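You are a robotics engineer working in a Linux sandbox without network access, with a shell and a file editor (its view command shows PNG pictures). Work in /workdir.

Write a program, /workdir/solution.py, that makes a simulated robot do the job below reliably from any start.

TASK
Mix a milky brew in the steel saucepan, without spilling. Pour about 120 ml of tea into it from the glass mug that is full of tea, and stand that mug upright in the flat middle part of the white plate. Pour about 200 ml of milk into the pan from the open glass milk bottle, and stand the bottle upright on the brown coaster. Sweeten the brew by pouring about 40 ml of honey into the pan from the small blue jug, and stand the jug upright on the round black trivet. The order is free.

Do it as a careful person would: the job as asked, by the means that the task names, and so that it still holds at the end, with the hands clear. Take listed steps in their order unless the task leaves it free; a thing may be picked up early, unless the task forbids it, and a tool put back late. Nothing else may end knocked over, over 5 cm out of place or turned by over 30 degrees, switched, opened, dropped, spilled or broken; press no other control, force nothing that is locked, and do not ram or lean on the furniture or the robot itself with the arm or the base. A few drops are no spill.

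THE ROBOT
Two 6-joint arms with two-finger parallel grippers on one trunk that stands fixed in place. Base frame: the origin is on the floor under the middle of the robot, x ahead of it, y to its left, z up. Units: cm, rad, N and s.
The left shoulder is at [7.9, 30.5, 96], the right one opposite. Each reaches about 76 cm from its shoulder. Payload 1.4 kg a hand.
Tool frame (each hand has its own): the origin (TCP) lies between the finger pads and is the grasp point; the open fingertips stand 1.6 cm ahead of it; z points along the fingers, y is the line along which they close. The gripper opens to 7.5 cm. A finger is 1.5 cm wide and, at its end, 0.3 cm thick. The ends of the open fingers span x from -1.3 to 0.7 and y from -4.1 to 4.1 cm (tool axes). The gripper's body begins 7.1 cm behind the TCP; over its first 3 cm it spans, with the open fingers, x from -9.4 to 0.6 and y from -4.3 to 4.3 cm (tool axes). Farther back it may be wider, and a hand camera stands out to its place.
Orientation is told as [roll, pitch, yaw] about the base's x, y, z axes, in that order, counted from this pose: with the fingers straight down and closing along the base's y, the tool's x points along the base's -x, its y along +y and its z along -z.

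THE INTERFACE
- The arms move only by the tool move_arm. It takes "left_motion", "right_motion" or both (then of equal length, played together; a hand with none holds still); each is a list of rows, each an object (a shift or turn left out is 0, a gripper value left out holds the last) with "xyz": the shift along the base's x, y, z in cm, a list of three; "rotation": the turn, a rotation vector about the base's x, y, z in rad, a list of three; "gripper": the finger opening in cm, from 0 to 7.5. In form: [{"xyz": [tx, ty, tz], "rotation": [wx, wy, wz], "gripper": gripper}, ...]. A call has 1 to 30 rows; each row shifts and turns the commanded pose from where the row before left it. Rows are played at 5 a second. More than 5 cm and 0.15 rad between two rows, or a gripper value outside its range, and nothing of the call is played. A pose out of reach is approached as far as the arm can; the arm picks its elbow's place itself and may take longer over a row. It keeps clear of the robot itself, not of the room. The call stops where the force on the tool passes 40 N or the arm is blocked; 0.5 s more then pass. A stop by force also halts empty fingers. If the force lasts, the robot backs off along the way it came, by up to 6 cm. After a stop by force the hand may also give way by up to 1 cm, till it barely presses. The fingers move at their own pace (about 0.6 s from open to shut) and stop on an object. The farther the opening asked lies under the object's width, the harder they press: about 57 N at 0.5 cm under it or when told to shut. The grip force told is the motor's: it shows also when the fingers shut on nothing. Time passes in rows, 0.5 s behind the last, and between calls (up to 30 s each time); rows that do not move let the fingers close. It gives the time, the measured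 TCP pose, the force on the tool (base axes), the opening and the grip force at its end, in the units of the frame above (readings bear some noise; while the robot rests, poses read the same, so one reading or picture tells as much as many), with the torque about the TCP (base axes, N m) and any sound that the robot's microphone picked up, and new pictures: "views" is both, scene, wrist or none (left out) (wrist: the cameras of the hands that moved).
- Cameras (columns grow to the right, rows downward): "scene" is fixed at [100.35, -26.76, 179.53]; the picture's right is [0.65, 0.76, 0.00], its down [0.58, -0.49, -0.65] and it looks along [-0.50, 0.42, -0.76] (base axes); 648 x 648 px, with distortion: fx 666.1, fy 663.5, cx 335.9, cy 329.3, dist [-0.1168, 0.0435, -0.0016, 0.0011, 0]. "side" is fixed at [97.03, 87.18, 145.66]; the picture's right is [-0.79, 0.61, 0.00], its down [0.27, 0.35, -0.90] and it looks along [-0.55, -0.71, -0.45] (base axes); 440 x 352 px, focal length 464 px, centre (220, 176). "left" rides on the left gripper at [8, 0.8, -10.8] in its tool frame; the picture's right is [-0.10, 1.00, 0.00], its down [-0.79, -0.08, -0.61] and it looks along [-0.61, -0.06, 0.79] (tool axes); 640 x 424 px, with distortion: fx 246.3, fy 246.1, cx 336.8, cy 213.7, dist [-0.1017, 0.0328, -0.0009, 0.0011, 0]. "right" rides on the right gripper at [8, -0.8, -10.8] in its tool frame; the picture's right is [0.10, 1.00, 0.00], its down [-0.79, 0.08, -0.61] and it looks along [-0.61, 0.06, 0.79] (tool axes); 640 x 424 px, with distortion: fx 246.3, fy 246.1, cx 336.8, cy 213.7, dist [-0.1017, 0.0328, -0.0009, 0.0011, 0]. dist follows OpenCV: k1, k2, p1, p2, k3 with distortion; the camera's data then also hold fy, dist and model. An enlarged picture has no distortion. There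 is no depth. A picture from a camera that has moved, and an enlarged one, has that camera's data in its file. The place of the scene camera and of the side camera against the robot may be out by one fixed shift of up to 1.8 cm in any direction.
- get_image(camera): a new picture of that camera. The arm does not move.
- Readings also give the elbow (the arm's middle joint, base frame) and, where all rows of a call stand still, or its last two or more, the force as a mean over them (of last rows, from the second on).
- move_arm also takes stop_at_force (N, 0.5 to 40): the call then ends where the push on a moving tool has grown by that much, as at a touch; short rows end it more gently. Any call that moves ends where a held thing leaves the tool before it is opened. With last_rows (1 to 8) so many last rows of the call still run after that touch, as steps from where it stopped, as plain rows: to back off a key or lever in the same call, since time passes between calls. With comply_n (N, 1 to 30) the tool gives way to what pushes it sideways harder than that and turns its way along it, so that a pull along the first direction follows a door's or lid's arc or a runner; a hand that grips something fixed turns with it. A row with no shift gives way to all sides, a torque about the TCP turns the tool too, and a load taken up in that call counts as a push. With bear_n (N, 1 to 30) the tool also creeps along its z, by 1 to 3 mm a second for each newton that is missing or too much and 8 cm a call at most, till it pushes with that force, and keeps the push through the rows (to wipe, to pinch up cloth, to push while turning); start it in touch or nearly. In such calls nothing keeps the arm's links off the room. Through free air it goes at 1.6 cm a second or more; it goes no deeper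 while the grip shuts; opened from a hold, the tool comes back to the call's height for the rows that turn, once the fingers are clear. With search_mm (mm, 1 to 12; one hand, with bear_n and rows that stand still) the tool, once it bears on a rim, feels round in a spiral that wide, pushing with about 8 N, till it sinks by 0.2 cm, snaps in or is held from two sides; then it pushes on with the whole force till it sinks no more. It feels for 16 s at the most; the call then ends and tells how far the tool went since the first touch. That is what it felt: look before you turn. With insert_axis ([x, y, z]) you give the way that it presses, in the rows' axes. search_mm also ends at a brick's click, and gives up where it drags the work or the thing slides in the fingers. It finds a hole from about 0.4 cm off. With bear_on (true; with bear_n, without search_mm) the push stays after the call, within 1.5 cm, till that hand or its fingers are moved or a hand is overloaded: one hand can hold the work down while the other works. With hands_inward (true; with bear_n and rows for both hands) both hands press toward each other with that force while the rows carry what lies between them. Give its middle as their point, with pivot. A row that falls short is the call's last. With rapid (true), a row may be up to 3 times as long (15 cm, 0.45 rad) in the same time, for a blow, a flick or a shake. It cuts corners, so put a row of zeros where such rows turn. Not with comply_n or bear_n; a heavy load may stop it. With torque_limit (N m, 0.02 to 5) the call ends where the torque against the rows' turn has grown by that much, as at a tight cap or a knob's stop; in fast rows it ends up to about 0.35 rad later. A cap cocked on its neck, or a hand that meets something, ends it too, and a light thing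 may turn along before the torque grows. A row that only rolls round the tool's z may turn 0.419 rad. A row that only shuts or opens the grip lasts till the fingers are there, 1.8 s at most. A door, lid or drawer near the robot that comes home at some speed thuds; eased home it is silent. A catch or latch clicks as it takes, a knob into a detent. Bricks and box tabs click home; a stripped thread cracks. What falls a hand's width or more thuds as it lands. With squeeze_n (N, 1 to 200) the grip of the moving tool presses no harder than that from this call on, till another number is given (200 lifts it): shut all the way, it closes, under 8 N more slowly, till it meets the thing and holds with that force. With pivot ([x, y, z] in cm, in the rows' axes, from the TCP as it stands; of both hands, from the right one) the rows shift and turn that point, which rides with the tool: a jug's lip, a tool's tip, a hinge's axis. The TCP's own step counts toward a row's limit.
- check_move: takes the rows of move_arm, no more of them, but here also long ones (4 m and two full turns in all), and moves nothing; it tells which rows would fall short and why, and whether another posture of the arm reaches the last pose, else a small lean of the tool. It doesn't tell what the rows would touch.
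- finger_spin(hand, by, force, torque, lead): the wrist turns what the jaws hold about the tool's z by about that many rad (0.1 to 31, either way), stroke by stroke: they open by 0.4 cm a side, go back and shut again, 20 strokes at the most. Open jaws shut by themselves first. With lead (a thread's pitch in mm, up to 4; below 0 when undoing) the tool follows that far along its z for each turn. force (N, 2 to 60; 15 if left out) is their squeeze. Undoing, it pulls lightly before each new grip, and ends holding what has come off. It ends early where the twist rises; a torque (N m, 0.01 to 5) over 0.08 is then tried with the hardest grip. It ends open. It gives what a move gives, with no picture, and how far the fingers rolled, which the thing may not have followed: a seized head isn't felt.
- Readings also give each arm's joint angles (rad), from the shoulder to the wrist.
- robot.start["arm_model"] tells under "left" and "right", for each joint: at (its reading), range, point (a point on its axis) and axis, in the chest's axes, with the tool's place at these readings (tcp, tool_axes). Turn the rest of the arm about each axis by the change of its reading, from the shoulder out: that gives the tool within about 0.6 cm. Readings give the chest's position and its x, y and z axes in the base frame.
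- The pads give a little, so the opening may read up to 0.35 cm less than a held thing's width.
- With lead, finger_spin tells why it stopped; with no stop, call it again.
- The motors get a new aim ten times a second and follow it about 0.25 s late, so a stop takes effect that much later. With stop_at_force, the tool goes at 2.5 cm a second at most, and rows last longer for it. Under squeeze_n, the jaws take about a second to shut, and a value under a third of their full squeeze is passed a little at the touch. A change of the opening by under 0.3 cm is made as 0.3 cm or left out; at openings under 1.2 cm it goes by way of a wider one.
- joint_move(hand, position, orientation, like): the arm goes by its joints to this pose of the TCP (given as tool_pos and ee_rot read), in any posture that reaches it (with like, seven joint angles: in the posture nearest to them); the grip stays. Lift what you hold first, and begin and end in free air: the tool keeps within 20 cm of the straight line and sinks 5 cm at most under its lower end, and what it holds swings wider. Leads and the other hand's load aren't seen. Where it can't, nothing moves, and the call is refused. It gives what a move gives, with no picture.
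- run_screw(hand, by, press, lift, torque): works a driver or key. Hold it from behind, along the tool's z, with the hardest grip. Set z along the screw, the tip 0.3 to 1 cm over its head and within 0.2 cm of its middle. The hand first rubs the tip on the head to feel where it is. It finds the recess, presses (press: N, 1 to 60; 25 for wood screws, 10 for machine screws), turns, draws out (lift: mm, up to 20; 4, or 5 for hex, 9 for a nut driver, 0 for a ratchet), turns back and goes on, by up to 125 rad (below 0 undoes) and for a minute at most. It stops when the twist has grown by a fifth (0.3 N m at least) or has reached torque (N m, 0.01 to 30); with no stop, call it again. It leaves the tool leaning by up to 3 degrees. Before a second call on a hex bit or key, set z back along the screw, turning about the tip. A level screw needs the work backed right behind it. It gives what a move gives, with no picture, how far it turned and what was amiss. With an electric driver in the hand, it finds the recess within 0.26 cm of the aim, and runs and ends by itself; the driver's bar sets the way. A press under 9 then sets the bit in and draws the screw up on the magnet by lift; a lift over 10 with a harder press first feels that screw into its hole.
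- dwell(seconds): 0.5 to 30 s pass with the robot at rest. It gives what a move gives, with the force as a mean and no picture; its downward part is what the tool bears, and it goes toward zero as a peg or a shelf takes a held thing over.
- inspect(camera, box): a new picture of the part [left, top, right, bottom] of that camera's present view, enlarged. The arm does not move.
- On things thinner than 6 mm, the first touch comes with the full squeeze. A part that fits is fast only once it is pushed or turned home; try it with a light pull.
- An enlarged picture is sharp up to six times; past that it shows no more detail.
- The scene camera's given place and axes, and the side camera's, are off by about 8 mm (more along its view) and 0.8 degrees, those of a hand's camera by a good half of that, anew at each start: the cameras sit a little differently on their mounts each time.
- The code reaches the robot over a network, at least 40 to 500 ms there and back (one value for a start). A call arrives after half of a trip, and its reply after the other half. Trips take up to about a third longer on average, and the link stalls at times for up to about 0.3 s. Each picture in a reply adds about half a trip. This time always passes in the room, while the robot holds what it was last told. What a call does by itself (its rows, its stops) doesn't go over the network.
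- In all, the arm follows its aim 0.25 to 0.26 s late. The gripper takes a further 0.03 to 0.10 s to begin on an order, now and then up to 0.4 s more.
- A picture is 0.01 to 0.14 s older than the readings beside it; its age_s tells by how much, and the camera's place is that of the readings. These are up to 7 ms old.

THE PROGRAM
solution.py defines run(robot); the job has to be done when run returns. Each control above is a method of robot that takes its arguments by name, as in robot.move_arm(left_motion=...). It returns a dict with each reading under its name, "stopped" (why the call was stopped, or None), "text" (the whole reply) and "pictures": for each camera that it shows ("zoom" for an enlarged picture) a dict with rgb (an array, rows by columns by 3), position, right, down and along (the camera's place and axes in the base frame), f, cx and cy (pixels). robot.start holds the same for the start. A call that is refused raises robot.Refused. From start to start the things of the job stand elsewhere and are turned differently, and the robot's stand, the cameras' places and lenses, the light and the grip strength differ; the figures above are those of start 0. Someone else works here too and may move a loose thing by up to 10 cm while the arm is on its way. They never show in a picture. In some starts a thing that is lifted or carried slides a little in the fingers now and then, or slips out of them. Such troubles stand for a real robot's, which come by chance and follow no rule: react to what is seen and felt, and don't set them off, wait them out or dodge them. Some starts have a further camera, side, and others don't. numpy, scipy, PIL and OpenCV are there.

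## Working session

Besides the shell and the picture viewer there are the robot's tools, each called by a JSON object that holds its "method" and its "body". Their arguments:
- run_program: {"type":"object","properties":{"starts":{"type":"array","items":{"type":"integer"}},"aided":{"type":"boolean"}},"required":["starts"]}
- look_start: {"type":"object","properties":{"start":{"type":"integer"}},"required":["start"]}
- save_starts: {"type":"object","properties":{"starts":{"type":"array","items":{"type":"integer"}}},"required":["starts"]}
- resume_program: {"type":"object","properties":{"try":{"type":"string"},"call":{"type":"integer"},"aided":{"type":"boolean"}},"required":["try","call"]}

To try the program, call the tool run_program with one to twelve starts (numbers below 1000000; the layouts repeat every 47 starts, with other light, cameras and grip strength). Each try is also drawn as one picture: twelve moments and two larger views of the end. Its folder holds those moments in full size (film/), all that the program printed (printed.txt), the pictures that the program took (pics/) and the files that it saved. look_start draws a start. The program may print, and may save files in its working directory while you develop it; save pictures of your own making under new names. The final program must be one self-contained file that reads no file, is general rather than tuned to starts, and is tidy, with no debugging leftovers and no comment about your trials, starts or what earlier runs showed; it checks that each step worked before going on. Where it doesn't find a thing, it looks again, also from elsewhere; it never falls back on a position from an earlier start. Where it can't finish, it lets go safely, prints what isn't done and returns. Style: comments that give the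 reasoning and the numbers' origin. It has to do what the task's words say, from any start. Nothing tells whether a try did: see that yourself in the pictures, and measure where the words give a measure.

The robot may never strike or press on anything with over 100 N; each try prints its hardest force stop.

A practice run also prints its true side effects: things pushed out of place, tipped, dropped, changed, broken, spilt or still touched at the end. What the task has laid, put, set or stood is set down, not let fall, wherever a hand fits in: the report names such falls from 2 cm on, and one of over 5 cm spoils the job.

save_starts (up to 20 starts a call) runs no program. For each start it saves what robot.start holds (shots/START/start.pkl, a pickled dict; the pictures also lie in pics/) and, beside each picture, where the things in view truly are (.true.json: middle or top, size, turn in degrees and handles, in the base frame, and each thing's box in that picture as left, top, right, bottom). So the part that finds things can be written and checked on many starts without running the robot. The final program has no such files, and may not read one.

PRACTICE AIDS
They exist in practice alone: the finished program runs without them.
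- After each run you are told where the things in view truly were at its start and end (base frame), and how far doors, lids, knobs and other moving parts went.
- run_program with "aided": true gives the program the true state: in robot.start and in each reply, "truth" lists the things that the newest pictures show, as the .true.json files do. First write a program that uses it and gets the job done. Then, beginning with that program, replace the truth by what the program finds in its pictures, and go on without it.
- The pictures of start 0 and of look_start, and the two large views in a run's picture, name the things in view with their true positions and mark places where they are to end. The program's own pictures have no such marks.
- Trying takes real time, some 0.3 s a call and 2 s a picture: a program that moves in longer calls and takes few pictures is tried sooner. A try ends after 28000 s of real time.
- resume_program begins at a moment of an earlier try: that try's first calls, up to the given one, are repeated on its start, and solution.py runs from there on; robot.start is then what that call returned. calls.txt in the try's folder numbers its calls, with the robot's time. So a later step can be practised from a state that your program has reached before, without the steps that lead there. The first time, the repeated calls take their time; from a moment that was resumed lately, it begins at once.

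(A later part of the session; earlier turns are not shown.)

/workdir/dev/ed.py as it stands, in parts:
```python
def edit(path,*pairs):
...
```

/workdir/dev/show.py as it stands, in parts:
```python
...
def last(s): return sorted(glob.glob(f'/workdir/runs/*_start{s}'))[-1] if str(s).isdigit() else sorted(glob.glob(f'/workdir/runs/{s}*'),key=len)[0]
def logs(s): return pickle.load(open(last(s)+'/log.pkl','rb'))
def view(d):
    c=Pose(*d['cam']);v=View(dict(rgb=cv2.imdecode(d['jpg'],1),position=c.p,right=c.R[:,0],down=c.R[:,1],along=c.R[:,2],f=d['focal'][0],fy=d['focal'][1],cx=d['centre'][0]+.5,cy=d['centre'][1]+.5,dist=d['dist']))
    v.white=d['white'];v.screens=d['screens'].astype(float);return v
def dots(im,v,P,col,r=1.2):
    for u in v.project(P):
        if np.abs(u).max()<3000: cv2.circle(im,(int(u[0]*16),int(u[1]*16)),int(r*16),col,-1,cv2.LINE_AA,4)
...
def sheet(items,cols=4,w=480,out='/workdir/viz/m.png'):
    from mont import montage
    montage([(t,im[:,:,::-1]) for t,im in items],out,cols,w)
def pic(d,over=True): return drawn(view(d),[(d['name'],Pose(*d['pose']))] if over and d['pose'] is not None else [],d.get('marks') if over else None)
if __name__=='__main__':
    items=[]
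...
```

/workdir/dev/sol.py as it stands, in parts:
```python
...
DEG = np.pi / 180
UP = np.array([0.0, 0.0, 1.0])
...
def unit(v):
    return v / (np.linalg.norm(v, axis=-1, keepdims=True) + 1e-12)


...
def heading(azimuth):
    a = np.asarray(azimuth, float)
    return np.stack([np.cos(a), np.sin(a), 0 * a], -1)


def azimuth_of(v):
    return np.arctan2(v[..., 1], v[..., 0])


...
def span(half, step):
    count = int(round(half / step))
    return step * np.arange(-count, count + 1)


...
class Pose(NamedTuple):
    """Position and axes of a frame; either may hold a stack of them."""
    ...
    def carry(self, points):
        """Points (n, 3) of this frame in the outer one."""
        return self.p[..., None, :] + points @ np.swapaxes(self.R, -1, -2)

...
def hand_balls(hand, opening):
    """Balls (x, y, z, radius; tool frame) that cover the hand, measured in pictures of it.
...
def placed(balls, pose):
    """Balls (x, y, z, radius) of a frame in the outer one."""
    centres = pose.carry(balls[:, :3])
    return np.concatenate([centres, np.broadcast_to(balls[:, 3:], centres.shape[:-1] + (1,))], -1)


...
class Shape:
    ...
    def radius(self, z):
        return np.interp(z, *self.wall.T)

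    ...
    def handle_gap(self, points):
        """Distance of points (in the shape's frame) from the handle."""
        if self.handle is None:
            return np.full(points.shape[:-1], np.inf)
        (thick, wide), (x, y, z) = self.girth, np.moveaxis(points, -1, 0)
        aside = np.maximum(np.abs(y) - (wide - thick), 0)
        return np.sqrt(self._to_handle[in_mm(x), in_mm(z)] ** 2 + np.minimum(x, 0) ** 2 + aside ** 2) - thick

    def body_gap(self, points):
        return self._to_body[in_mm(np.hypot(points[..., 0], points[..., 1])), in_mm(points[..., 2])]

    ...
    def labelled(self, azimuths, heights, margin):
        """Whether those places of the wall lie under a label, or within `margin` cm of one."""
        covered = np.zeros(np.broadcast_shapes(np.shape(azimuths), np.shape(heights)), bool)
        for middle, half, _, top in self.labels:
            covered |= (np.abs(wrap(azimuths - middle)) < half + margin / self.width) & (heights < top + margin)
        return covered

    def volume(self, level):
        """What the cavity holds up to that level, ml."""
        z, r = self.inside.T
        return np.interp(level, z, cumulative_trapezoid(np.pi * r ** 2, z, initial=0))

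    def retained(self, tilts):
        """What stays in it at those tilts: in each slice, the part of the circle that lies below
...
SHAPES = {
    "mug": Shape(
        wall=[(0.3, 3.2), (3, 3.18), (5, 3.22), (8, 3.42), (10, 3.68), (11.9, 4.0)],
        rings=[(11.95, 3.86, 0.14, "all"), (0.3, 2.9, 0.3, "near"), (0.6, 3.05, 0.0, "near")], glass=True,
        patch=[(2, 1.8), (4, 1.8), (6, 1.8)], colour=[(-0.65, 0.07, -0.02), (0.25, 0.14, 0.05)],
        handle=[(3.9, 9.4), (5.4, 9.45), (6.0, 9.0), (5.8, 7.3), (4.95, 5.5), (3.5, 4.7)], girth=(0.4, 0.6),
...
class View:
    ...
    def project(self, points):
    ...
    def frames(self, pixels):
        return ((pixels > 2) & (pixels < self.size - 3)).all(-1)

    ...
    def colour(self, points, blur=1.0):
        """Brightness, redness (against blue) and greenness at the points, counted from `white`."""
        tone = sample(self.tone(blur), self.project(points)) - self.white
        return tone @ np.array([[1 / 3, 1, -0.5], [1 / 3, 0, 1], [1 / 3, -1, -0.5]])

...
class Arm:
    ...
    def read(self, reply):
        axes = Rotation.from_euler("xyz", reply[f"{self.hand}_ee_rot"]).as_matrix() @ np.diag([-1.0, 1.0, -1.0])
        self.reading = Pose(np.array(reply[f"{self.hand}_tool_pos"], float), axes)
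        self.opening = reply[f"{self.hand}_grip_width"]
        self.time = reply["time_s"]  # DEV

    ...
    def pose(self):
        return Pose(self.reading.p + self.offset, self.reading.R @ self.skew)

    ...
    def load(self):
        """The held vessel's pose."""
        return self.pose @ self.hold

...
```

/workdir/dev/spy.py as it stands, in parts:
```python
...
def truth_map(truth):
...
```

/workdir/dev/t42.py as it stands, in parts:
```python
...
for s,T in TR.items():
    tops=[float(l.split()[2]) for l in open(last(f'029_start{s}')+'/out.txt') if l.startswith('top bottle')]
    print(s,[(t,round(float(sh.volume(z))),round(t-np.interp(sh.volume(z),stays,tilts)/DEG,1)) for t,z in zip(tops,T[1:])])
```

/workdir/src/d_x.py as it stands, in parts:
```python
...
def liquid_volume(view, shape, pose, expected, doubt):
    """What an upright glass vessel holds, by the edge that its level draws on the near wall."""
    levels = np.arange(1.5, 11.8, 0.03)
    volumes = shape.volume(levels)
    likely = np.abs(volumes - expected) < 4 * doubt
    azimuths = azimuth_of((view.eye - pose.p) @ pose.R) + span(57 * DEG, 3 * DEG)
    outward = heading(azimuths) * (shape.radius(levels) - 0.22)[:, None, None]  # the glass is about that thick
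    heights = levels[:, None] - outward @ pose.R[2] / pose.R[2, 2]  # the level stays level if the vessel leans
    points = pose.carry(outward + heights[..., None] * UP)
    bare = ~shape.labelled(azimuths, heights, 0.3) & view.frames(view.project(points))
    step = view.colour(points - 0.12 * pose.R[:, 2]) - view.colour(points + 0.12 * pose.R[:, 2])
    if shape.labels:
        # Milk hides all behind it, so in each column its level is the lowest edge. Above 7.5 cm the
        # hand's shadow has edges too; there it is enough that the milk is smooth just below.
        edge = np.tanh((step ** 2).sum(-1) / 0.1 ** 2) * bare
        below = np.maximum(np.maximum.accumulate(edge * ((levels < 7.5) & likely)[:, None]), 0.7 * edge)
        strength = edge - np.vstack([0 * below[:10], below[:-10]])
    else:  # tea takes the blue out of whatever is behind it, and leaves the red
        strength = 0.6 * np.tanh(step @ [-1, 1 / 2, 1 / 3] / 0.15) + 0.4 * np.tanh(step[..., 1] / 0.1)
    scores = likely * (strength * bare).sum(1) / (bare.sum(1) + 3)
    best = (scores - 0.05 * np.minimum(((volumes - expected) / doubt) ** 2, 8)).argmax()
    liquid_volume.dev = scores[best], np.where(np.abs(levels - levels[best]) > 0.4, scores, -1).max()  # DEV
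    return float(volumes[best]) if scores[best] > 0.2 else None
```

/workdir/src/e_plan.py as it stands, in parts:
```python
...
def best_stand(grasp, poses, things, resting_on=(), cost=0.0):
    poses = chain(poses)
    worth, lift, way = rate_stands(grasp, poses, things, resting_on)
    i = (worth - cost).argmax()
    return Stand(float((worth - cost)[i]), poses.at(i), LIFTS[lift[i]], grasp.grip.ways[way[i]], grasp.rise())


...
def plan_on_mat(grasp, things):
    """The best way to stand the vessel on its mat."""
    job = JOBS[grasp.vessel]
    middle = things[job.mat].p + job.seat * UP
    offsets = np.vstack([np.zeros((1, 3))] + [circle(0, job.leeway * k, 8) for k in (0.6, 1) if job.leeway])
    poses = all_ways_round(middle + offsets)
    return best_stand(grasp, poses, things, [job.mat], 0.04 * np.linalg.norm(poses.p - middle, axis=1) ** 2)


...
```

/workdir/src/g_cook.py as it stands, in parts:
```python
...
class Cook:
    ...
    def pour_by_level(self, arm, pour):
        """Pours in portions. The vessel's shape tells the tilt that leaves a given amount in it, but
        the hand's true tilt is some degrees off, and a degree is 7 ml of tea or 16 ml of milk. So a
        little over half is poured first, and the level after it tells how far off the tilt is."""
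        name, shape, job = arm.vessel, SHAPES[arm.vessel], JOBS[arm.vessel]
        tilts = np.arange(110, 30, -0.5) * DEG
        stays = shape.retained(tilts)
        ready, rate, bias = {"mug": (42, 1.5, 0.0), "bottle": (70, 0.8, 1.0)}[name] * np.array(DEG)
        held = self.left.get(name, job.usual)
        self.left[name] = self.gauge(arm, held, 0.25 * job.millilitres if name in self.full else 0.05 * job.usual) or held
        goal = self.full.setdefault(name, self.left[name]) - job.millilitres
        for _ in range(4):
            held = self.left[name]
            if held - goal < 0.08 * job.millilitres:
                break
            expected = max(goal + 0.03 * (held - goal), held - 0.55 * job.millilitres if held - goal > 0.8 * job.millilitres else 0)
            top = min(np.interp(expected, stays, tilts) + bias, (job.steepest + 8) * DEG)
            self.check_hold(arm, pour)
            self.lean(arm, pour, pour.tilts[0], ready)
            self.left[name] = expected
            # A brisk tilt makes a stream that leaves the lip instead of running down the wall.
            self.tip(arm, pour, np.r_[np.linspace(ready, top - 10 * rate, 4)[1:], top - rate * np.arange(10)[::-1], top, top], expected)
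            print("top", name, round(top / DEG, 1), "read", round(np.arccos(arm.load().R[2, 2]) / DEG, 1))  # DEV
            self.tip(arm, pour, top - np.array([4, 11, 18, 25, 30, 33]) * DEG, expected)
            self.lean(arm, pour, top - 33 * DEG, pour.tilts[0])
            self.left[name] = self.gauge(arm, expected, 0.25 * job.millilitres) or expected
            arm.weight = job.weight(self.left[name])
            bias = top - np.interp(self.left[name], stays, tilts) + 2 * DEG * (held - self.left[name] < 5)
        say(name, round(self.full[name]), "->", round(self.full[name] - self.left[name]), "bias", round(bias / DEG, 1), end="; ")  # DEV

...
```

```bash
cd /workdir/runs; for s in 18 30 31 33 36 39 43 44 45 46 51 52; do echo -n "$s: "; grep -E "^(gauge bottle|top bottle)" 032_start$s/out.txt | sed 's/gauge bottle /g/; s/top bottle /T/; s/ read /\//; s/\[ */[/; s/  */ /g' | tr '\n' '|'; echo; done;  for s in 18 30 31 33 36 39 43 44 45 46 51 52; do echo -n "$s: "; grep -E "^(gauge mug|top mug)" 032_start$s/out.txt | sed 's/gauge mug /g/; s/top mug /T/; s/ read /\//; s/\[ */[/; s/  */ /g' | tr '\n' '|'; echo; done
```

```text
18: g337 336 [0.72 0.36]|T83.1/82.1|g226 236 [0.52 0.27]|T88.5/88.3|g139 197 [0.4 0.37]|T91.9/91.9|g138 131 [0.73 0.68]|
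30: g337 344 [0.6 0.27]|T82.6/82.3|g234 231 [0.33 0.21]|T87.4/87.3|g147 196 [0.64 0.21]|T90.2/89.8|g146 144 [0.73 0.19]|
31: g337 339 [0.73 0.36]|T82.9/82.7|g229 232 [0.31 0.28]|T88.0/87.7|g142 184 [0.52 0.2 ]|T90.5/89.7|g140 143 [0.75 0.01]|
33: g337 348 [0.53 0.33]|T82.4/82.9|g238 270 [0.56 0.19]|T89.0/89.0|g152 161 [0.75 0.24]|
36: g337 338 [0.74 0.26]|T83.0/83.0|g228 278 [0.53 0.13]|T90.7/90.8|g142 139 [0.77 0.01]|
39: g337 348 [0.54 0.25]|T82.4/82.5|g238 229 [0.2 0.22]|T86.9/87.3|g150 198 [0.55 0.16]|T89.6/89.6|g149 152 [0.76 0.13]|
43: g337 348 [0.58 0.64]|T82.4/82.2|g238 277 [0.53 0.32]|T89.5/90.1|g151 148 [0.64 0.53]|
44: g337 343 [0.72 0.54]|T82.7/83.0|g233 275 [0.78 0.3 ]|T89.9/90.5|g147 148 [0.67 0.23]|
45: g337 347 [0.44 0.41]|T82.5/82.1|g237 233 [0.27 0.28]|T87.2/87.2|g149 231 [0.3 0.3]|T93.8/94.0|g149 147 [0.56 0.06]|
46: g337 347 [0.64 0.32]|T82.5/82.2|g237 231 [0.56 0.24]|T87.1/86.6|g149 233 [0.72 0.19]|T93.8/93.3|g149 124 [0.65 0.42]|
51: g337 346 [0.47 0.28]|T82.5/82.4|g236 234 [0.34 0.13]|T87.3/87.4|g148 229 [0.33 0.11]|T91.9/92.1|g148 176 [0.63 0.03]|T93.5/93.8|g147 130 [0.75 0.04]|
52: g337 333 [0.8 0.52]|T83.2/83.2|g223 269 [0.76 0.37]|T90.6/90.7|g137 140 [0.72 0.22]|
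18: g205 None [0.11 0.39]|T60.5/60.0|g139 151 [0.27 0.24]|T69.0/68.0|g87 87 [0.49 0.38]|
30: g205 204 [0.61 0.43]|T60.7/60.4|g138 152 [0.85 0.21]|T69.5/69.5|g86 89 [0.93 0.22]|
31: g205 210 [0.86 0.54]|T59.8/59.4|g144 168 [0.8 0.54]|T70.2/69.8|g93 94 [0.93 0.24]|
33: g205 209 [0.63 0.32]|T60.1/59.8|g143 165 [0.56 0.22]|T70.2/70.1|g91 95 [0.92 0.27]|
36: g205 206 [0.61 0.45]|T60.4/60.4|g140 155 [0.75 0.22]|T69.5/69.6|g88 95 [0.85 0.2 ]|
39: g205 202 [0.8 0.56]|g202 207 [0.78 0.5 ]|T60.3/60.2|g141 159 [0.88 0.31]|T70.4/70.3|g84 90 [0.93 0.27]|
43: g205 207 [0.54 0.55]|T60.3/60.4|g141 154 [0.78 0.39]|T69.1/68.8|g89 90 [0.92 0.19]|
44: g205 205 [0.49 0.42]|T60.6/60.6|g139 158 [0.53 0.19]|T70.1/70.3|g87 94 [0.86 0.24]|
45: g205 205 [0.79 0.41]|T60.6/60.5|g139 148 [0.85 0.35]|T68.8/69.0|g87 88 [0.93 0.35]|
46: g205 207 [0.79 0.47]|T60.3/60.2|g141 152 [0.82 0.3 ]|T68.7/68.7|g89 94 [0.9 0.22]|
51: g205 210 [0.8 0.51]|T59.8/59.8|g144 153 [0.92 0.22]|T67.8/67.8|g92 94 [0.93 0.24]|
52: g205 205 [0.6 0.39]|T60.6/60.5|g139 143 [0.7 0.17]|T68.1/68.3|g87 90 [0.86 0.15]|
```

```bash
cd /workdir/dev; export OMP_NUM_THREADS=1 OPENBLAS_NUM_THREADS=1; cat t43.py; cat > t66.py <<'E'
from show import *
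S=SHAPES['bottle'];items=[]
for run in sys.argv[1].split(','):
    L,V=logs(run)
    for j,d in enumerate([d for d in V if d['tag']=='gauge' and d['name']=='bottle']):
        if j==0 and len(sys.argv)<3: continue
        v=view(d);pose=Pose(*d['pose']);lv=np.arange(1.5,12,.02);z=np.interp(d['volume'] or d['expected'],S.volume(lv),lv)
        az=azimuth_of((v.eye-pose.p)@pose.R)+np.array([-60,-57,57,60])*DEG
        im=v.rgb[:,:,::-1].copy();dots(im,v,pose.carry(heading(az)*(S.radius(z)-.22)+z*UP),(0,0,255),1.5)
        im=im[::-1,::-1];c=v.size-v.project(pose.carry(np.array([[0,0,6.5]])))[0]
        x,y=c.astype(int);im=im[max(y-130,0):y+130,max(x-110,0):x+110]
        items.append((f"{run[9:]}/{j} {d['volume'] and round(d['volume'])}",cv2.resize(im,None,fx=2,fy=2,interpolation=cv2.INTER_CUBIC)))
sheet(items,6,320)
E
python3 t66.py 032_start46,032_start45,032_start51,032_start18,032_start30,032_start39
```

```text
from show import *
sh=SHAPES['bottle'];D=pickle.load(open('/tmp/t41.pkl','rb'))
TR={1:[10.33,2.36],12:[10.25,4.19],14:[10.46,6.56,4.34],15:[10.3,4.55],16:[10.3,5.24,3.7],20:[10.25,3.35],21:[10.46,5.63,4.6],22:[10.49,5.3,4.04],23:[10.52,6.26,4.6],24:[10.19,3.29,1,1,1],27:[10.55,6.56,4.6],8:[10.55,4.04,1.73]}
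for s,T in TR.items():
    print(s,*[f"{sh.volume(z):.0f}:{liquid_volume(view(d),sh,Pose(*d['pose']),337 if k==0 else 200,30 if k==0 else 60) or -1:.0f} {np.round(liquid_volume.dev,2)}" for k,(z,d) in enumerate(zip(T,D[f'029_start{s}']))])
```

View /workdir/viz/m.png

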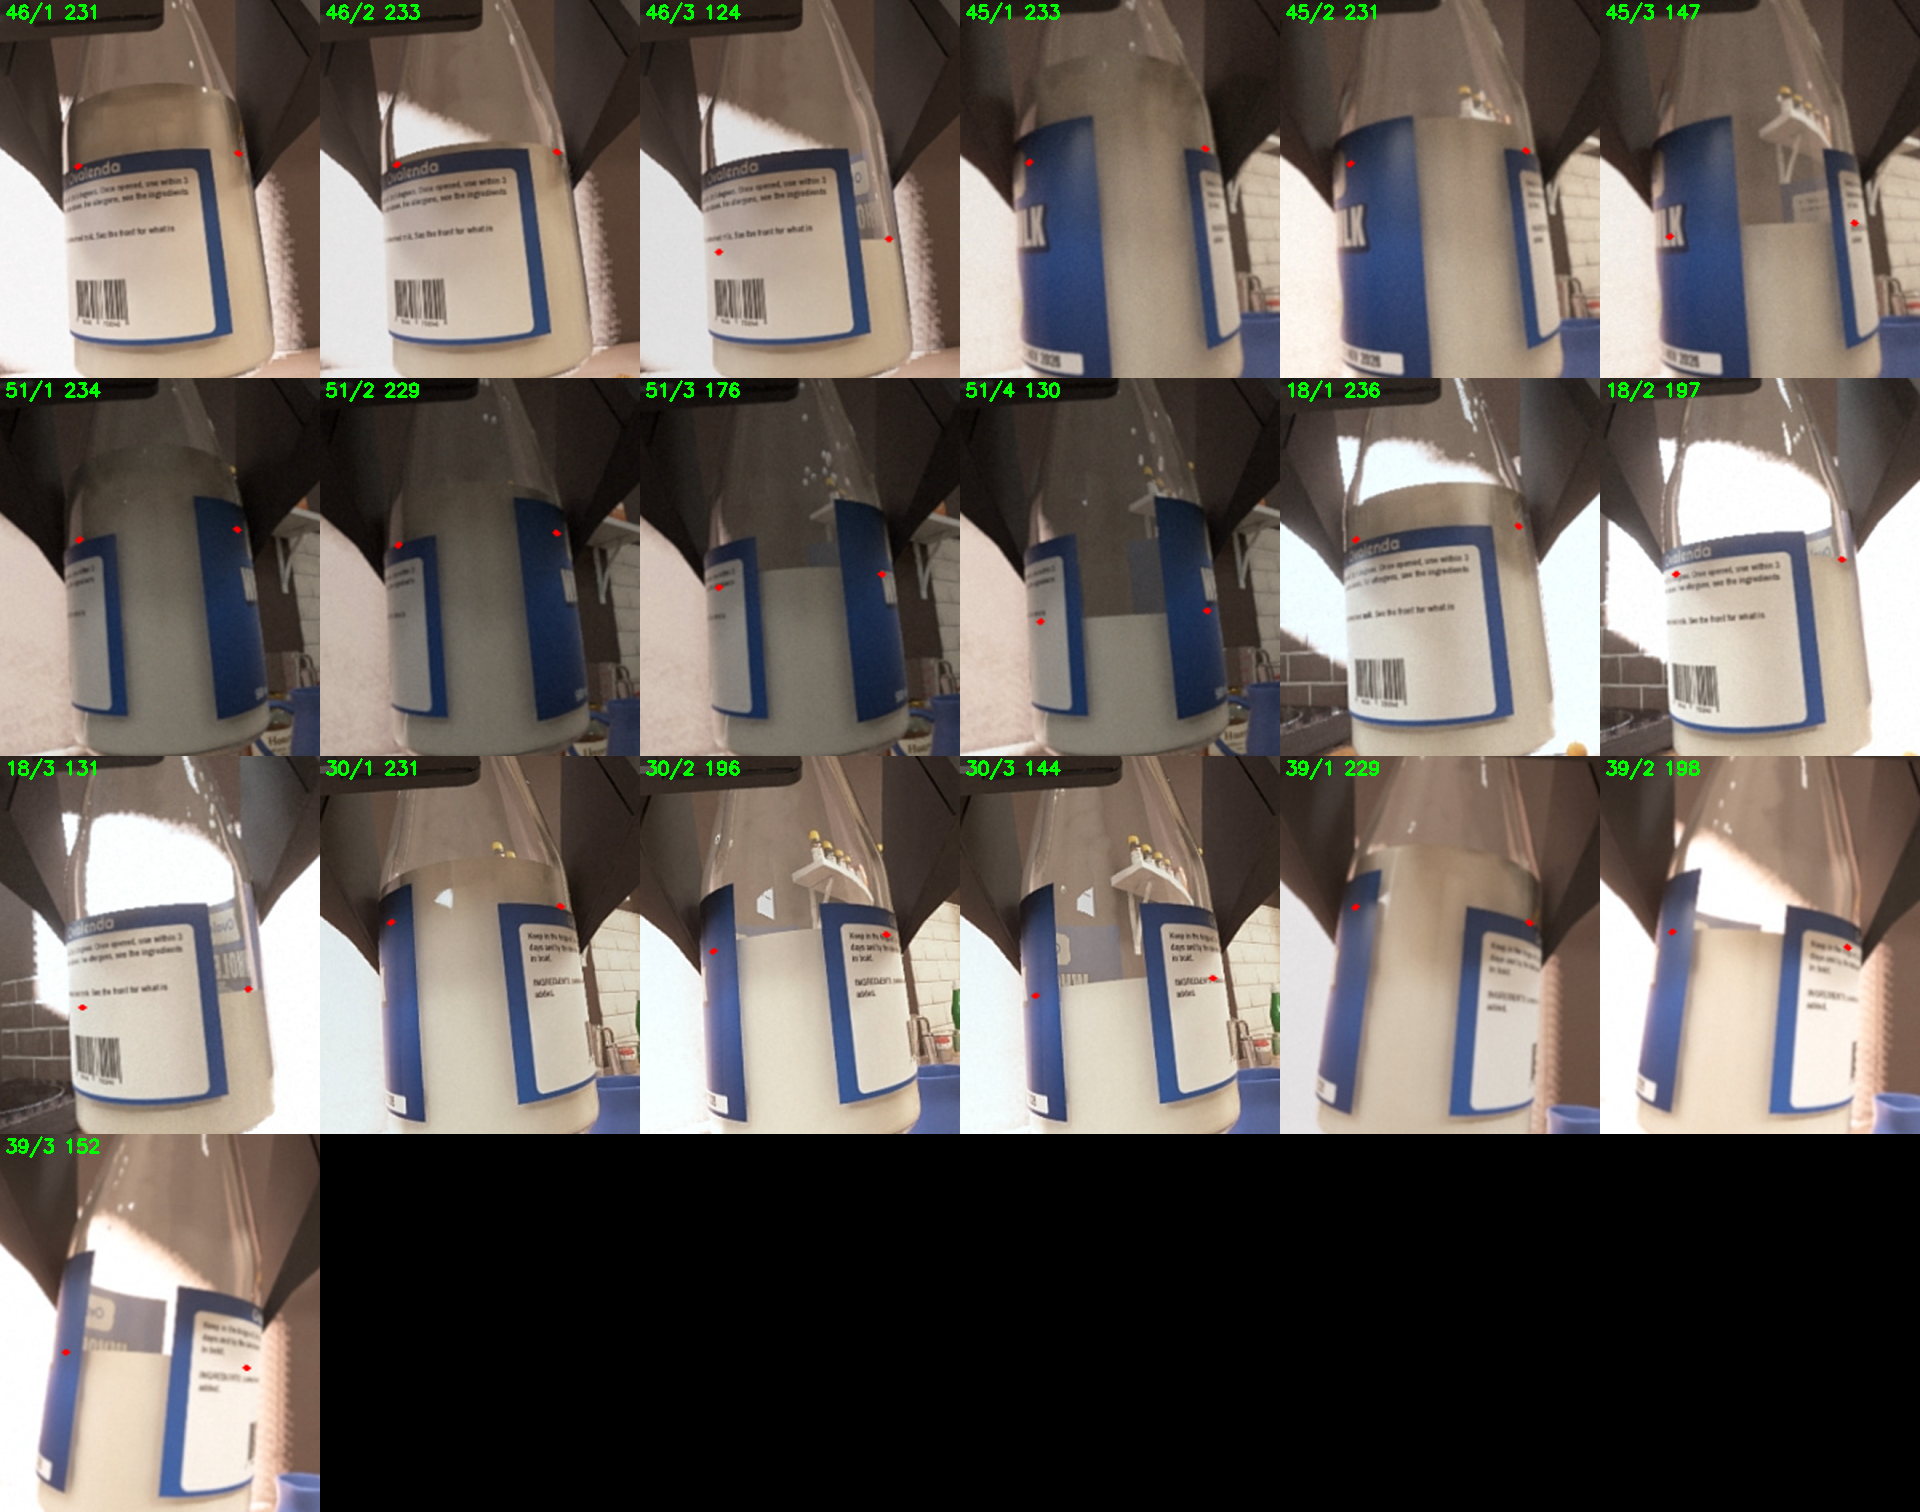

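```bash
cd /workdir/dev; export OMP_NUM_THREADS=1 OPENBLAS_NUM_THREADS=1; ls /tmp/t41.pkl; cat > t67.py <<'E'
from show import *
import os
sh=SHAPES['bottle']
if not os.path.exists('/tmp/g32.pkl'):
    D={}
    for run in sorted(glob.glob('/workdir/runs/03[0-2]_start*')):
        L,V=pickle.load(open(run+'/log.pkl','rb'));g=[d for d in V if d['tag']=='gauge' and d['name']=='bottle']
        if g: D[run.split('/')[-1]]=g
    pickle.dump(D,open('/tmp/g32.pkl','wb'))
D=pickle.load(open('/tmp/g32.pkl','rb'))
def lv(view, shape, pose, expected, doubt,mode):
    levels = np.arange(1.5, 11.8, 0.03)
    volumes = shape.volume(levels)
    likely = np.abs(volumes - expected) < 4 * doubt
    azimuths = azimuth_of((view.eye - pose.p) @ pose.R) + span(57 * DEG, 3 * DEG)
    outward = heading(azimuths) * (shape.radius(levels) - 0.22)[:, None, None]
    heights = levels[:, None] - outward @ pose.R[2] / pose.R[2, 2]
    points = pose.carry(outward + heights[..., None] * UP)
    bare = ~shape.labelled(azimuths, heights, 0.3) & view.frames(view.project(points))
    step = view.colour(points - 0.12 * pose.R[:, 2]) - view.colour(points + 0.12 * pose.R[:, 2])
    if mode==0:
        edge = np.tanh((step ** 2).sum(-1) / 0.1 ** 2) * bare
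        below = np.maximum(np.maximum.accumulate(edge * ((levels < 7.5) & likely)[:, None]), 0.7 * edge)
        strength = edge - np.vstack([0 * below[:10], below[:-10]])
    else:
        lower=np.roll(step,10,0)*np.roll(bare,10,0)[...,None]
        upper=np.roll(step,-10,0)*np.roll(bare,-10,0)[...,None]
        plain=~shape.labelled(azimuths, heights-0.3, 0.3)
        if mode==1: s=step-lower;bare=bare&plain
        if mode==2: s=step-(lower+upper)/2;bare=bare&plain
        edge = np.tanh((s ** 2).sum(-1) / 0.08 ** 2) * bare
        below = np.maximum(np.maximum.accumulate(edge * ((levels < 6.5) & likely)[:, None]), 0.7 * edge)
        strength = edge - np.vstack([0 * below[:10], below[:-10]])*(1 if mode==1 else 0.5)
    scores = likely * (strength * bare).sum(1) / (bare.sum(1) + 3)
    best = (scores - 0.05 * np.minimum(((volumes - expected) / doubt) ** 2, 8)).argmax()
    return '%3.0f(%.2f/%.2f)'%(volumes[best],scores[best], np.where(np.abs(levels - levels[best]) > 0.4, scores, -1).max())
if __name__=='__main__':
  for r,g in D.items():
    if r<'032': continue
    for m in (0,1):
        print(r,m,*[lv(view(d),sh,Pose(*d['pose']),d['expected'],d['doubt'],m) for d in g])
E
python3 t67.py
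```

```text
/tmp/t41.pkl
032_start18 0 336(0.72/0.36) 236(0.52/0.28) 197(0.40/0.38) 128(0.72/0.69)
032_start18 1 337(0.63/0.32) 279(0.62/0.56) 240(0.46/0.29) 133(0.62/0.71)
032_start30 0 344(0.59/0.27) 231(0.34/0.20) 196(0.64/0.21) 144(0.72/0.19)
032_start30 1 344(0.67/0.34) 278(0.46/0.77)  37(0.77/0.38)  36(0.77/0.37)
032_start31 0 339(0.74/0.37) 232(0.32/0.25) 184(0.51/0.21) 143(0.75/0.01)
032_start31 1 338(0.75/0.48) 267(0.67/0.40) 183(0.53/0.33) 143(0.72/0.32)
032_start33 0 348(0.54/0.33) 270(0.55/0.18) 161(0.74/0.25)
032_start33 1 348(0.55/0.42) 269(0.52/0.53) 161(0.67/0.50)
032_start36 0 338(0.74/0.26) 278(0.53/0.12) 139(0.76/0.01)
032_start36 1 337(0.68/0.40) 279(0.67/0.37) 139(0.34/0.40)
032_start39 0 348(0.53/0.25) 229(0.21/0.22) 198(0.55/0.15) 152(0.75/0.13)
032_start39 1 348(0.56/0.37) 285(0.63/0.23) 197(0.67/0.27) 152(0.72/0.20)
032_start43 0 348(0.58/0.65) 277(0.52/0.31) 148(0.63/0.53)
032_start43 1 348(0.62/0.69) 288(0.74/0.26) 148(0.42/0.54)
032_start44 0 343(0.72/0.54) 275(0.78/0.30) 149(0.65/0.24)
032_start44 1 343(0.61/0.64) 283(0.76/0.18) 148(0.51/0.35)
032_start45 0 347(0.44/0.40) 233(0.27/0.29) 231(0.29/0.29) 147(0.56/0.06)
032_start45 1 345(0.44/0.40) 279(0.38/0.45) 256(0.47/0.35) 147(0.48/0.29)
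032_start46 0 347(0.64/0.33) 231(0.57/0.24) 233(0.73/0.18) 123(0.64/0.41)
032_start46 1 345(0.66/0.38) 241(0.49/0.45) 245(0.66/0.36) 124(0.46/0.55)
032_start51 0 346(0.47/0.28) 234(0.35/0.12) 229(0.35/0.08) 176(0.62/0.02) 130(0.74/0.05)
032_start51 1 346(0.45/0.31) 245(0.32/0.42) 239(0.26/0.40) 176(0.47/0.22) 134(0.62/0.24)
032_start52 0 333(0.79/0.51) 270(0.76/0.35) 140(0.72/0.22)
032_start52 1 334(0.68/0.67) 282(0.74/0.58)  39(0.75/0.35)
```

```bash
cd /workdir/dev; export OMP_NUM_THREADS=1 OPENBLAS_NUM_THREADS=1; python3 - <<'E'
s=open('t67.py').read()
a=s.index("    else:\n        lower");b=s.index("    scores = likely")
s=s[:a]+'''    else:
        wide = view.colour(points - 0.36 * pose.R[:, 2]) - view.colour(points + 0.36 * pose.R[:, 2])
        size=np.linalg.norm(step,axis=-1)
        sharp=np.maximum(size-np.minimum(np.maximum((wide*unit(step)).sum(-1)-size,0)/2,size),0)
        edge = np.tanh(sharp**2 / [0,0.1,0.07][mode] ** 2) * bare
        below = np.maximum(np.maximum.accumulate(edge * ((levels < [0,7.5,6.5][mode]) & likely)[:, None]), 0.7 * edge)
        strength = edge - np.vstack([0 * below[:10], below[:-10]])
'''+s[b:]
s=s.replace('for m in (0,1)','for m in (1,2)')
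open('t67.py','w').write(s)
E
python3 t67.py
```

```text
032_start18 1 338(0.70/0.27) 284(0.61/0.16) 196(0.47/0.05) 130(0.72/0.67)
032_start18 2 338(0.74/0.31) 284(0.80/0.18) 196(0.44/0.07) 128(0.70/0.70)
032_start30 1 344(0.58/0.25) 277(0.45/0.19) 197(0.74/0.00) 148(0.75/0.03)
032_start30 2 345(0.64/0.26) 277(0.71/0.28) 196(0.72/0.02) 147(0.75/0.08)
032_start31 1 340(0.76/0.29) 269(0.56/0.25) 184(0.49/0.01) 143(0.76/0.00)
032_start31 2 341(0.81/0.30) 269(0.68/0.28) 184(0.54/0.11) 143(0.76/0.05)
032_start33 1 349(0.50/0.21) 268(0.51/0.15) 163(0.76/0.03)
032_start33 2 350(0.57/0.20) 268(0.72/0.11) 162(0.73/0.25)
032_start36 1 341(0.75/0.21) 278(0.73/0.17) 139(0.77/0.00)
032_start36 2 342(0.75/0.25) 279(0.77/0.18) 139(0.75/0.01)
032_start39 1 348(0.46/0.19) 286(0.41/0.06) 197(0.68/0.06) 152(0.73/0.01)
032_start39 2 348(0.55/0.19) 286(0.55/0.10) 197(0.62/0.11) 152(0.75/0.02)
032_start43 1 348(0.54/0.42) 277(0.55/0.46) 148(0.63/0.37)
032_start43 2 348(0.57/0.46) 277(0.60/0.51) 148(0.61/0.38)
032_start44 1 344(0.67/0.34) 280(0.77/0.19) 149(0.67/0.12)
032_start44 2 344(0.71/0.31) 280(0.79/0.24) 151(0.66/0.16)
032_start45 1 348(0.39/0.17) 333(0.36/0.07) 255(0.45/0.16) 148(0.57/0.01)
032_start45 2 347(0.47/0.20) 333(0.48/0.10) 256(0.68/0.15) 146(0.57/0.03)
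032_start46 1 347(0.65/0.17) 311(0.41/0.21) 236(0.68/0.08) 123(0.64/0.08)
032_start46 2 348(0.67/0.28) 311(0.56/0.28) 236(0.66/0.12) 123(0.63/0.10)
032_start51 1 346(0.42/0.11) 234(0.11/0.27) 122(-0.02/0.20) 177(0.70/0.02) 134(0.74/0.02)
032_start51 2 346(0.51/0.17) 334(0.43/0.19) 279(0.36/0.04) 176(0.61/0.05) 134(0.69/0.03)
032_start52 1 335(0.80/0.18) 273(0.83/0.14) 140(0.72/0.01)
032_start52 2 334(0.79/0.25) 273(0.86/0.20) 140(0.72/0.03)
```

```bash
cd /workdir/dev; export OMP_NUM_THREADS=1 OPENBLAS_NUM_THREADS=1; python3 - <<'E'
from t67 import *
D0=pickle.load(open('/tmp/t41.pkl','rb'))
TR={1:[10.33,2.36],12:[10.25,4.19],14:[10.46,6.56,4.34],15:[10.3,4.55],16:[10.3,5.24,3.7],20:[10.25,3.35],21:[10.46,5.63,4.6],22:[10.49,5.3,4.04],23:[10.52,6.26,4.6],24:[10.19,3.29,1,1,1],27:[10.55,6.56,4.6],8:[10.55,4.04,1.73]}
for s,T in TR.items():
    print(s,*[f"{sh.volume(z):.0f}:"+lv(view(d),sh,Pose(*d['pose']),337 if k==0 else 200,17 if k==0 else 50,2) for k,(z,d) in enumerate(zip(T,D0[f'029_start{s}']))])
for r,g in D.items():
    if r<'032': print(r,*[f"{d['volume'] or -1:.0f}:"+lv(view(d),sh,Pose(*d['pose']),d['expected'],d['doubt'],2) for d in g])
E
```

```text
1 336:334(0.67/0.39) 60: 57(0.51/0.21)
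12 334:334(0.77/0.24) 125:125(0.70/0.05)
14 340:339(0.74/0.29) 208:206(0.38/0.18) 130:130(0.66/0.15)
15 336:335(0.78/0.25) 137:138(0.73/0.01)
16 336:334(0.57/0.29) 162:164(0.31/0.12) 108:103(0.45/0.10)
20 334:333(0.62/0.25) 95: 97(0.75/0.09)
21 340:338(0.62/0.27) 176:176(0.70/0.23) 139:141(0.68/0.20)
22 341:339(0.48/0.22) 164:164(0.71/0.03) 119:120(0.70/0.05)
23 342:342(0.79/0.22) 198:194(0.34/0.03) 139:140(0.76/0.02)
24 332:333(0.82/0.41) 93: 91(0.71/0.17) 13: 31(0.76/0.23) 13: 30(0.40/0.14) 13:227(-0.03/0.25)
27 343:345(0.84/0.30) 208:207(0.60/0.01) 139:138(0.71/0.01)
8 343:343(0.91/0.26) 119:118(0.70/0.01) 38: 36(0.70/0.00)
030_start28 336:338(0.65/0.37) 270:270(0.64/0.07) 128:129(0.64/0.06)
030_start30 340:341(0.61/0.20) 339:337(0.60/0.16) 350:337(0.59/0.41) 193:195(0.73/0.29) 133:134(0.76/0.21)
030_start31 339:340(0.64/0.20) 232:307(0.40/0.22) 228:228(0.65/0.21) 133:131(0.70/0.05)
030_start32 338:339(0.68/0.31) 269:322(0.43/0.25) 204:201(0.46/0.05) 125:129(0.70/0.07)
030_start36 341:344(0.69/0.18) 288:288(0.75/0.09) 151:149(0.75/0.01)
030_start38 342:342(0.77/0.39) 270:289(0.49/0.41) 180:179(0.68/0.02) 128:129(0.74/0.08)
030_start39 202:342(0.45/0.68) 209:210(0.72/0.15) 106:107(0.75/0.01) 46: 46(0.74/0.01) 35: 35(0.76/-0.00)
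030_start40 344:345(0.51/0.29) 268:267(0.38/0.22) 155:156(0.66/0.13)
030_start41 346:347(0.49/0.24) 272:291(0.39/0.19) 183:183(0.32/0.25) -1:151(0.23/0.23)
030_start42 340:339(0.66/0.22) 232:301(0.59/0.24) 211:213(0.64/0.17) 139:141(0.72/0.01)
```

```bash
cd /workdir/dev; export OMP_NUM_THREADS=1 OPENBLAS_NUM_THREADS=1; cat > t68.py <<'E'
from t67 import *
import re
tilts=np.arange(110,30,-0.5)*DEG;stays=sh.retained(tilts)
print([(v,round(np.interp(v,stays,tilts)/DEG,1)) for v in (340,300,260,220,180,140,100)])
for r,g in D.items():
    if r<'030_start3': continue
    tops=re.findall(r'top bottle ([\d.]+) read ([\d.]+)',open(f'/workdir/runs/{r}/out.txt').read())
    vs=[float(lv(view(d),sh,Pose(*d['pose']),d['expected'],d['doubt'],2).split('(')[0]) for d in g]
    if len(vs)!=len(tops)+1: continue
    print(r,vs[0],*['| %s/%s %d b %.1f (%.1f)'%(t,rd,v,float(t)-np.interp(v,stays,tilts)/DEG,float(rd)-np.interp(v,stays,tilts)/DEG) for (t,rd),v in zip(tops,vs[1:])])
E
python3 t68.py
```

```text
[(340, np.float64(75.3)), (300, np.float64(77.9)), (260, np.float64(80.2)), (220, np.float64(82.4)), (180, np.float64(84.7)), (140, np.float64(86.9)), (100, np.float64(89.3))]
030_start31 340.0 | 82.9/82.7 307 b 5.5 (5.3) | 88.0/88.0 228 b 6.0 (6.0) | 94.9/95.1 131 b 7.4 (7.6)
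030_start32 339.0 | 83.0/82.4 322 b 6.5 (5.9) | 90.1/90.0 201 b 6.6 (6.5) | 93.8/94.0 129 b 6.2 (6.4)
030_start36 344.0 | 82.8/83.0 288 b 4.2 (4.4) | 90.9/91.2 149 b 4.5 (4.8)
030_start38 342.0 | 82.8/81.8 289 b 4.3 (3.3) | 89.8/88.4 179 b 5.1 (3.7) | 91.9/91.2 129 b 4.3 (3.6)
030_start39 342.0 | 90.8/90.6 210 b 7.8 (7.6) | 99.2/99.1 107 b 10.3 (10.2) | 102.0/101.9 46 b 8.8 (8.7) | 102.0/101.5 35 b 7.7 (7.2)
030_start40 345.0 | 82.6/82.6 267 b 2.8 (2.8) | 89.4/89.2 156 b 3.4 (3.2)
030_start41 347.0 | 82.5/82.4 291 b 4.1 (4.0) | 89.4/89.5 183 b 4.9 (5.0) | 91.5/91.9 151 b 5.2 (5.6)
030_start42 339.0 | 82.9/82.6 301 b 5.1 (4.8) | 87.9/87.7 213 b 5.1 (4.9) | 91.8/92.0 141 b 4.9 (5.1)
032_start18 338.0 | 83.1/82.1 284 b 4.3 (3.3) | 88.5/88.3 196 b 4.7 (4.5) | 91.9/91.9 128 b 4.3 (4.3)
032_start30 345.0 | 82.6/82.3 277 b 3.4 (3.1) | 87.4/87.3 196 b 3.6 (3.5) | 90.2/89.8 147 b 3.7 (3.3)
032_start31 341.0 | 82.9/82.7 269 b 3.2 (3.0) | 88.0/87.7 184 b 3.6 (3.3) | 90.5/89.7 143 b 3.7 (2.9)
032_start33 350.0 | 82.4/82.9 268 b 2.7 (3.2) | 89.0/89.0 162 b 3.3 (3.3)
032_start36 342.0 | 83.0/83.0 279 b 3.9 (3.9) | 90.7/90.8 139 b 3.7 (3.8)
032_start39 348.0 | 82.4/82.5 286 b 3.7 (3.8) | 86.9/87.3 197 b 3.2 (3.6) | 89.6/89.6 152 b 3.4 (3.4)
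032_start43 348.0 | 82.4/82.2 277 b 3.2 (3.0) | 89.5/90.1 148 b 3.0 (3.6)
032_start44 344.0 | 82.7/83.0 280 b 3.7 (4.0) | 89.9/90.5 151 b 3.6 (4.2)
032_start45 347.0 | 82.5/82.1 333 b 6.7 (6.3) | 87.2/87.2 256 b 6.8 (6.8) | 93.8/94.0 146 b 7.2 (7.4)
032_start46 348.0 | 82.5/82.2 311 b 5.3 (5.0) | 87.1/86.6 236 b 5.6 (5.1) | 93.8/93.3 123 b 5.9 (5.4)
032_start51 346.0 | 82.5/82.4 334 b 6.8 (6.7) | 87.3/87.4 279 b 8.2 (8.3) | 91.9/92.1 176 b 7.0 (7.2) | 93.5/93.8 134 b 6.2 (6.5)
032_start52 334.0 | 83.2/83.2 273 b 3.8 (3.8) | 90.6/90.7 140 b 3.7 (3.8)
```

```bash
cd /workdir/dev; export OMP_NUM_THREADS=1 OPENBLAS_NUM_THREADS=1; PYTHONPATH=. python3 - <<'EOF'
from ed import edit
edit('d_x.py',
('''    step = view.colour(points - 0.12 * pose.R[:, 2]) - view.colour(points + 0.12 * pose.R[:, 2])
''','''    step, wide = (view.colour(points - half * pose.R[:, 2]) - view.colour(points + half * pose.R[:, 2]) for half in (0.12, 0.36))
'''),
('''        # Milk hides all behind it''','''        strength = edge - np''','''        # Milk hides all behind it, so in each column its level is the lowest sharp edge. From 6.5 cm up
        # the hand shades it; there it is enough that the milk is smooth just below.
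        size = np.linalg.norm(step, axis=-1)
        sharp = size - np.clip(((wide * unit(step)).sum(-1) - size) / 2, 0, size)
        edge = np.tanh((sharp / 0.07) ** 2) * bare
        below = np.maximum(np.maximum.accumulate(edge * ((levels < 6.5) & likely)[:, None]), 0.7 * edge)
'''))
edit('g_cook.py',
('''{"mug": (42, 1.5, 0.0), "bottle": (70, 0.8, 1.0)}''','''{"mug": (42, 1.5, 1.5), "bottle": (70, 0.8, 4.0)}'''),
('''expected = max(goal + 0.03 * (held - goal), held - 0.55 * job.millilitres if held - goal > 0.8 * job.millilitres else 0)''',
 '''expected = held - 0.6 * job.millilitres if held - goal > 0.8 * job.millilitres else goal'''))
edit('e_plan.py',
('''    return best_stand(grasp, poses, things, [job.mat], 0.04 * np.linalg.norm(poses.p - middle, axis=1) ** 2)
''','''    offsets = poses.p - middle  # counted from a point 1 cm toward the handle, which is to be over the mat too
    return best_stand(grasp, poses, things, [job.mat], 0.04 * (offsets * (offsets + 2 * poses.R[..., 0])).sum(1))
'''))
EOF
./build.sh spy.py p11.py; python3 show.py 032_start43 "^load" 4 450; cp ../viz/m.png ../viz/m1.png;  python3 - <<'E'
from show import *
exec(open('truthmap.py').read())
def rd(r,h): return Pose(np.array(r[h+'_tool_pos'],float),Rotation.from_euler("xyz", r[f"{h}_ee_rot"]).as_matrix() @ np.diag([-1.0, 1.0, -1.0]))
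for run,h,calls in (('032_start43','left',(148,152,153,157,158,160,161,182,184)),('032_start31','left',(210,211,216,219)),('032_start39','right',(235,237,241,243))):
    L,V=logs(run);T={}
    for i,(k,kw,r) in enumerate(L,1):
        if r.get('truth'): T.update(truth_map(r['truth']))
        if i in calls:
            P=rd(r,h);B=placed(hand_balls(h,r[h+'_grip_width']),P);loc=(B[:,:3]-T['pan'].p)@T['pan'].R;S=SHAPES['pan']
            gb,gh=S.body_gap(loc)-B[:,3],S.handle_gap(loc)-B[:,3]
            print(run,i,P.p,'pitch %.0f'%(-np.arcsin(P.R[2,2])/DEG),'body %.1f'%gb.min(),hand_balls(h,7)[gb.argmin()],'handle %.1f'%gh.min(),hand_balls(h,7)[gh.argmin()],B[gh.argmin()])
E
```

```text
032_start43 148 [ 69.42   8.57 102.67] pitch 12 body 2.1 [  8.65   0.8  -11.6    1.5 ] handle 1.6 [  8.65   0.8  -11.6    1.5 ] [60.98 18.61 96.5   1.5 ]
032_start43 152 [ 69.05   8.8  103.07] pitch 11 body 1.7 [  8.65   0.8  -11.6    1.5 ] handle 1.2 [  8.65   0.8  -11.6    1.5 ] [60.72 18.88 96.82  1.5 ]
032_start43 153 [70.    7.77 99.97] pitch 24 body 2.3 [  8.65   0.8  -11.6    1.5 ] handle 1.9 [  8.65   0.8  -11.6    1.5 ] [60.91 18.61 96.8   1.5 ]
032_start43 157 [ 69.72   7.61 100.92] pitch 24 body 2.3 [  8.65   0.8  -11.6    1.5 ] handle 1.4 [  8.65   0.8  -11.6    1.5 ] [60.61 18.42 97.74  1.5 ]
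032_start43 158 [70.16  7.47 99.83] pitch 24 body 2.7 [  8.65   0.8  -11.6    1.5 ] handle 2.1 [  8.65   0.8  -11.6    1.5 ] [61.01 18.22 96.57  1.5 ]
032_start43 160 [ 70.16   7.46 100.16] pitch 24 body 2.7 [  8.65   0.8  -11.6    1.5 ] handle 2.1 [  8.65   0.8  -11.6    1.5 ] [61.07 18.25 96.83  1.5 ]
032_start43 161 [ 67.48   9.77 101.57] pitch 29 body 0.8 [  8.65   0.8  -11.6    1.5 ] handle 0.2 [  8.65   0.8  -11.6    1.5 ] [58.09 20.61 99.52  1.5 ]
032_start43 182 [48.02 10.84 96.67] pitch 28 body 9.4 [-0.5  3.7  1.2  0.2] handle 4.4 [-2.35 -3.85 -1.2   0.35] [49.57  7.14 99.44  0.35]
032_start43 184 [51.23 12.19 95.64] pitch 28 body 6.9 [-0.5  3.7  1.2  0.2] handle 3.1 [-2.95 -4.05 -2.4   0.55] [52.16  8.03 99.48  0.55]
032_start31 210 [ 70.73   8.36 105.33] pitch 6 body 3.2 [  8.65   0.8  -11.6    1.5 ] handle 3.0 [  8.65   0.8  -11.6    1.5 ] [62.7  17.91 97.97  1.5 ]
032_start31 211 [ 71.71   7.42 100.66] pitch 20 body 3.3 [  8.65   0.8  -11.6    1.5 ] handle 3.3 [  8.65   0.8  -11.6    1.5 ] [62.69 17.96 96.45  1.5 ]
032_start31 216 [ 72.06   6.67 100.44] pitch 19 body 4.2 [  8.65   0.8  -11.6    1.5 ] handle 4.0 [  8.65   0.8  -11.6    1.5 ] [63.21 17.23 95.95  1.5 ]
032_start31 219 [ 69.7    8.33 100.97] pitch 24 body 1.4 [  8.65   0.8  -11.6    1.5 ] handle 1.0 [  8.65   0.8  -11.6    1.5 ] [60.6  19.13 97.72  1.5 ]
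032_start39 235 [ 45.21 -29.64  96.47] pitch 27 body 8.8 [-0.5  3.7  1.2  0.2] handle 3.4 [-2.35 -3.85 -1.2   0.35] [ 47.5  -32.97  99.22   0.35]
032_start39 237 [ 47.82 -27.74  96.49] pitch 26 body 6.0 [-0.5  3.7  1.2  0.2] handle 2.0 [-2.35 -3.85 -1.2   0.35] [ 50.05 -31.08  99.26   0.35]
032_start39 241 [ 48.39 -27.72  96.36] pitch 26 body 5.7 [-0.5  3.7  1.2  0.2] handle 2.1 [-2.35 -3.85 -1.2   0.35] [ 50.62 -31.05  99.16   0.35]
032_start39 243 [ 48.62 -27.54  96.13] pitch 26 body 5.6 [-0.5  3.7  1.2  0.2] handle 2.2 [-2.35 -3.85 -1.2   0.35] [ 50.87 -30.87  98.91   0.35]
```

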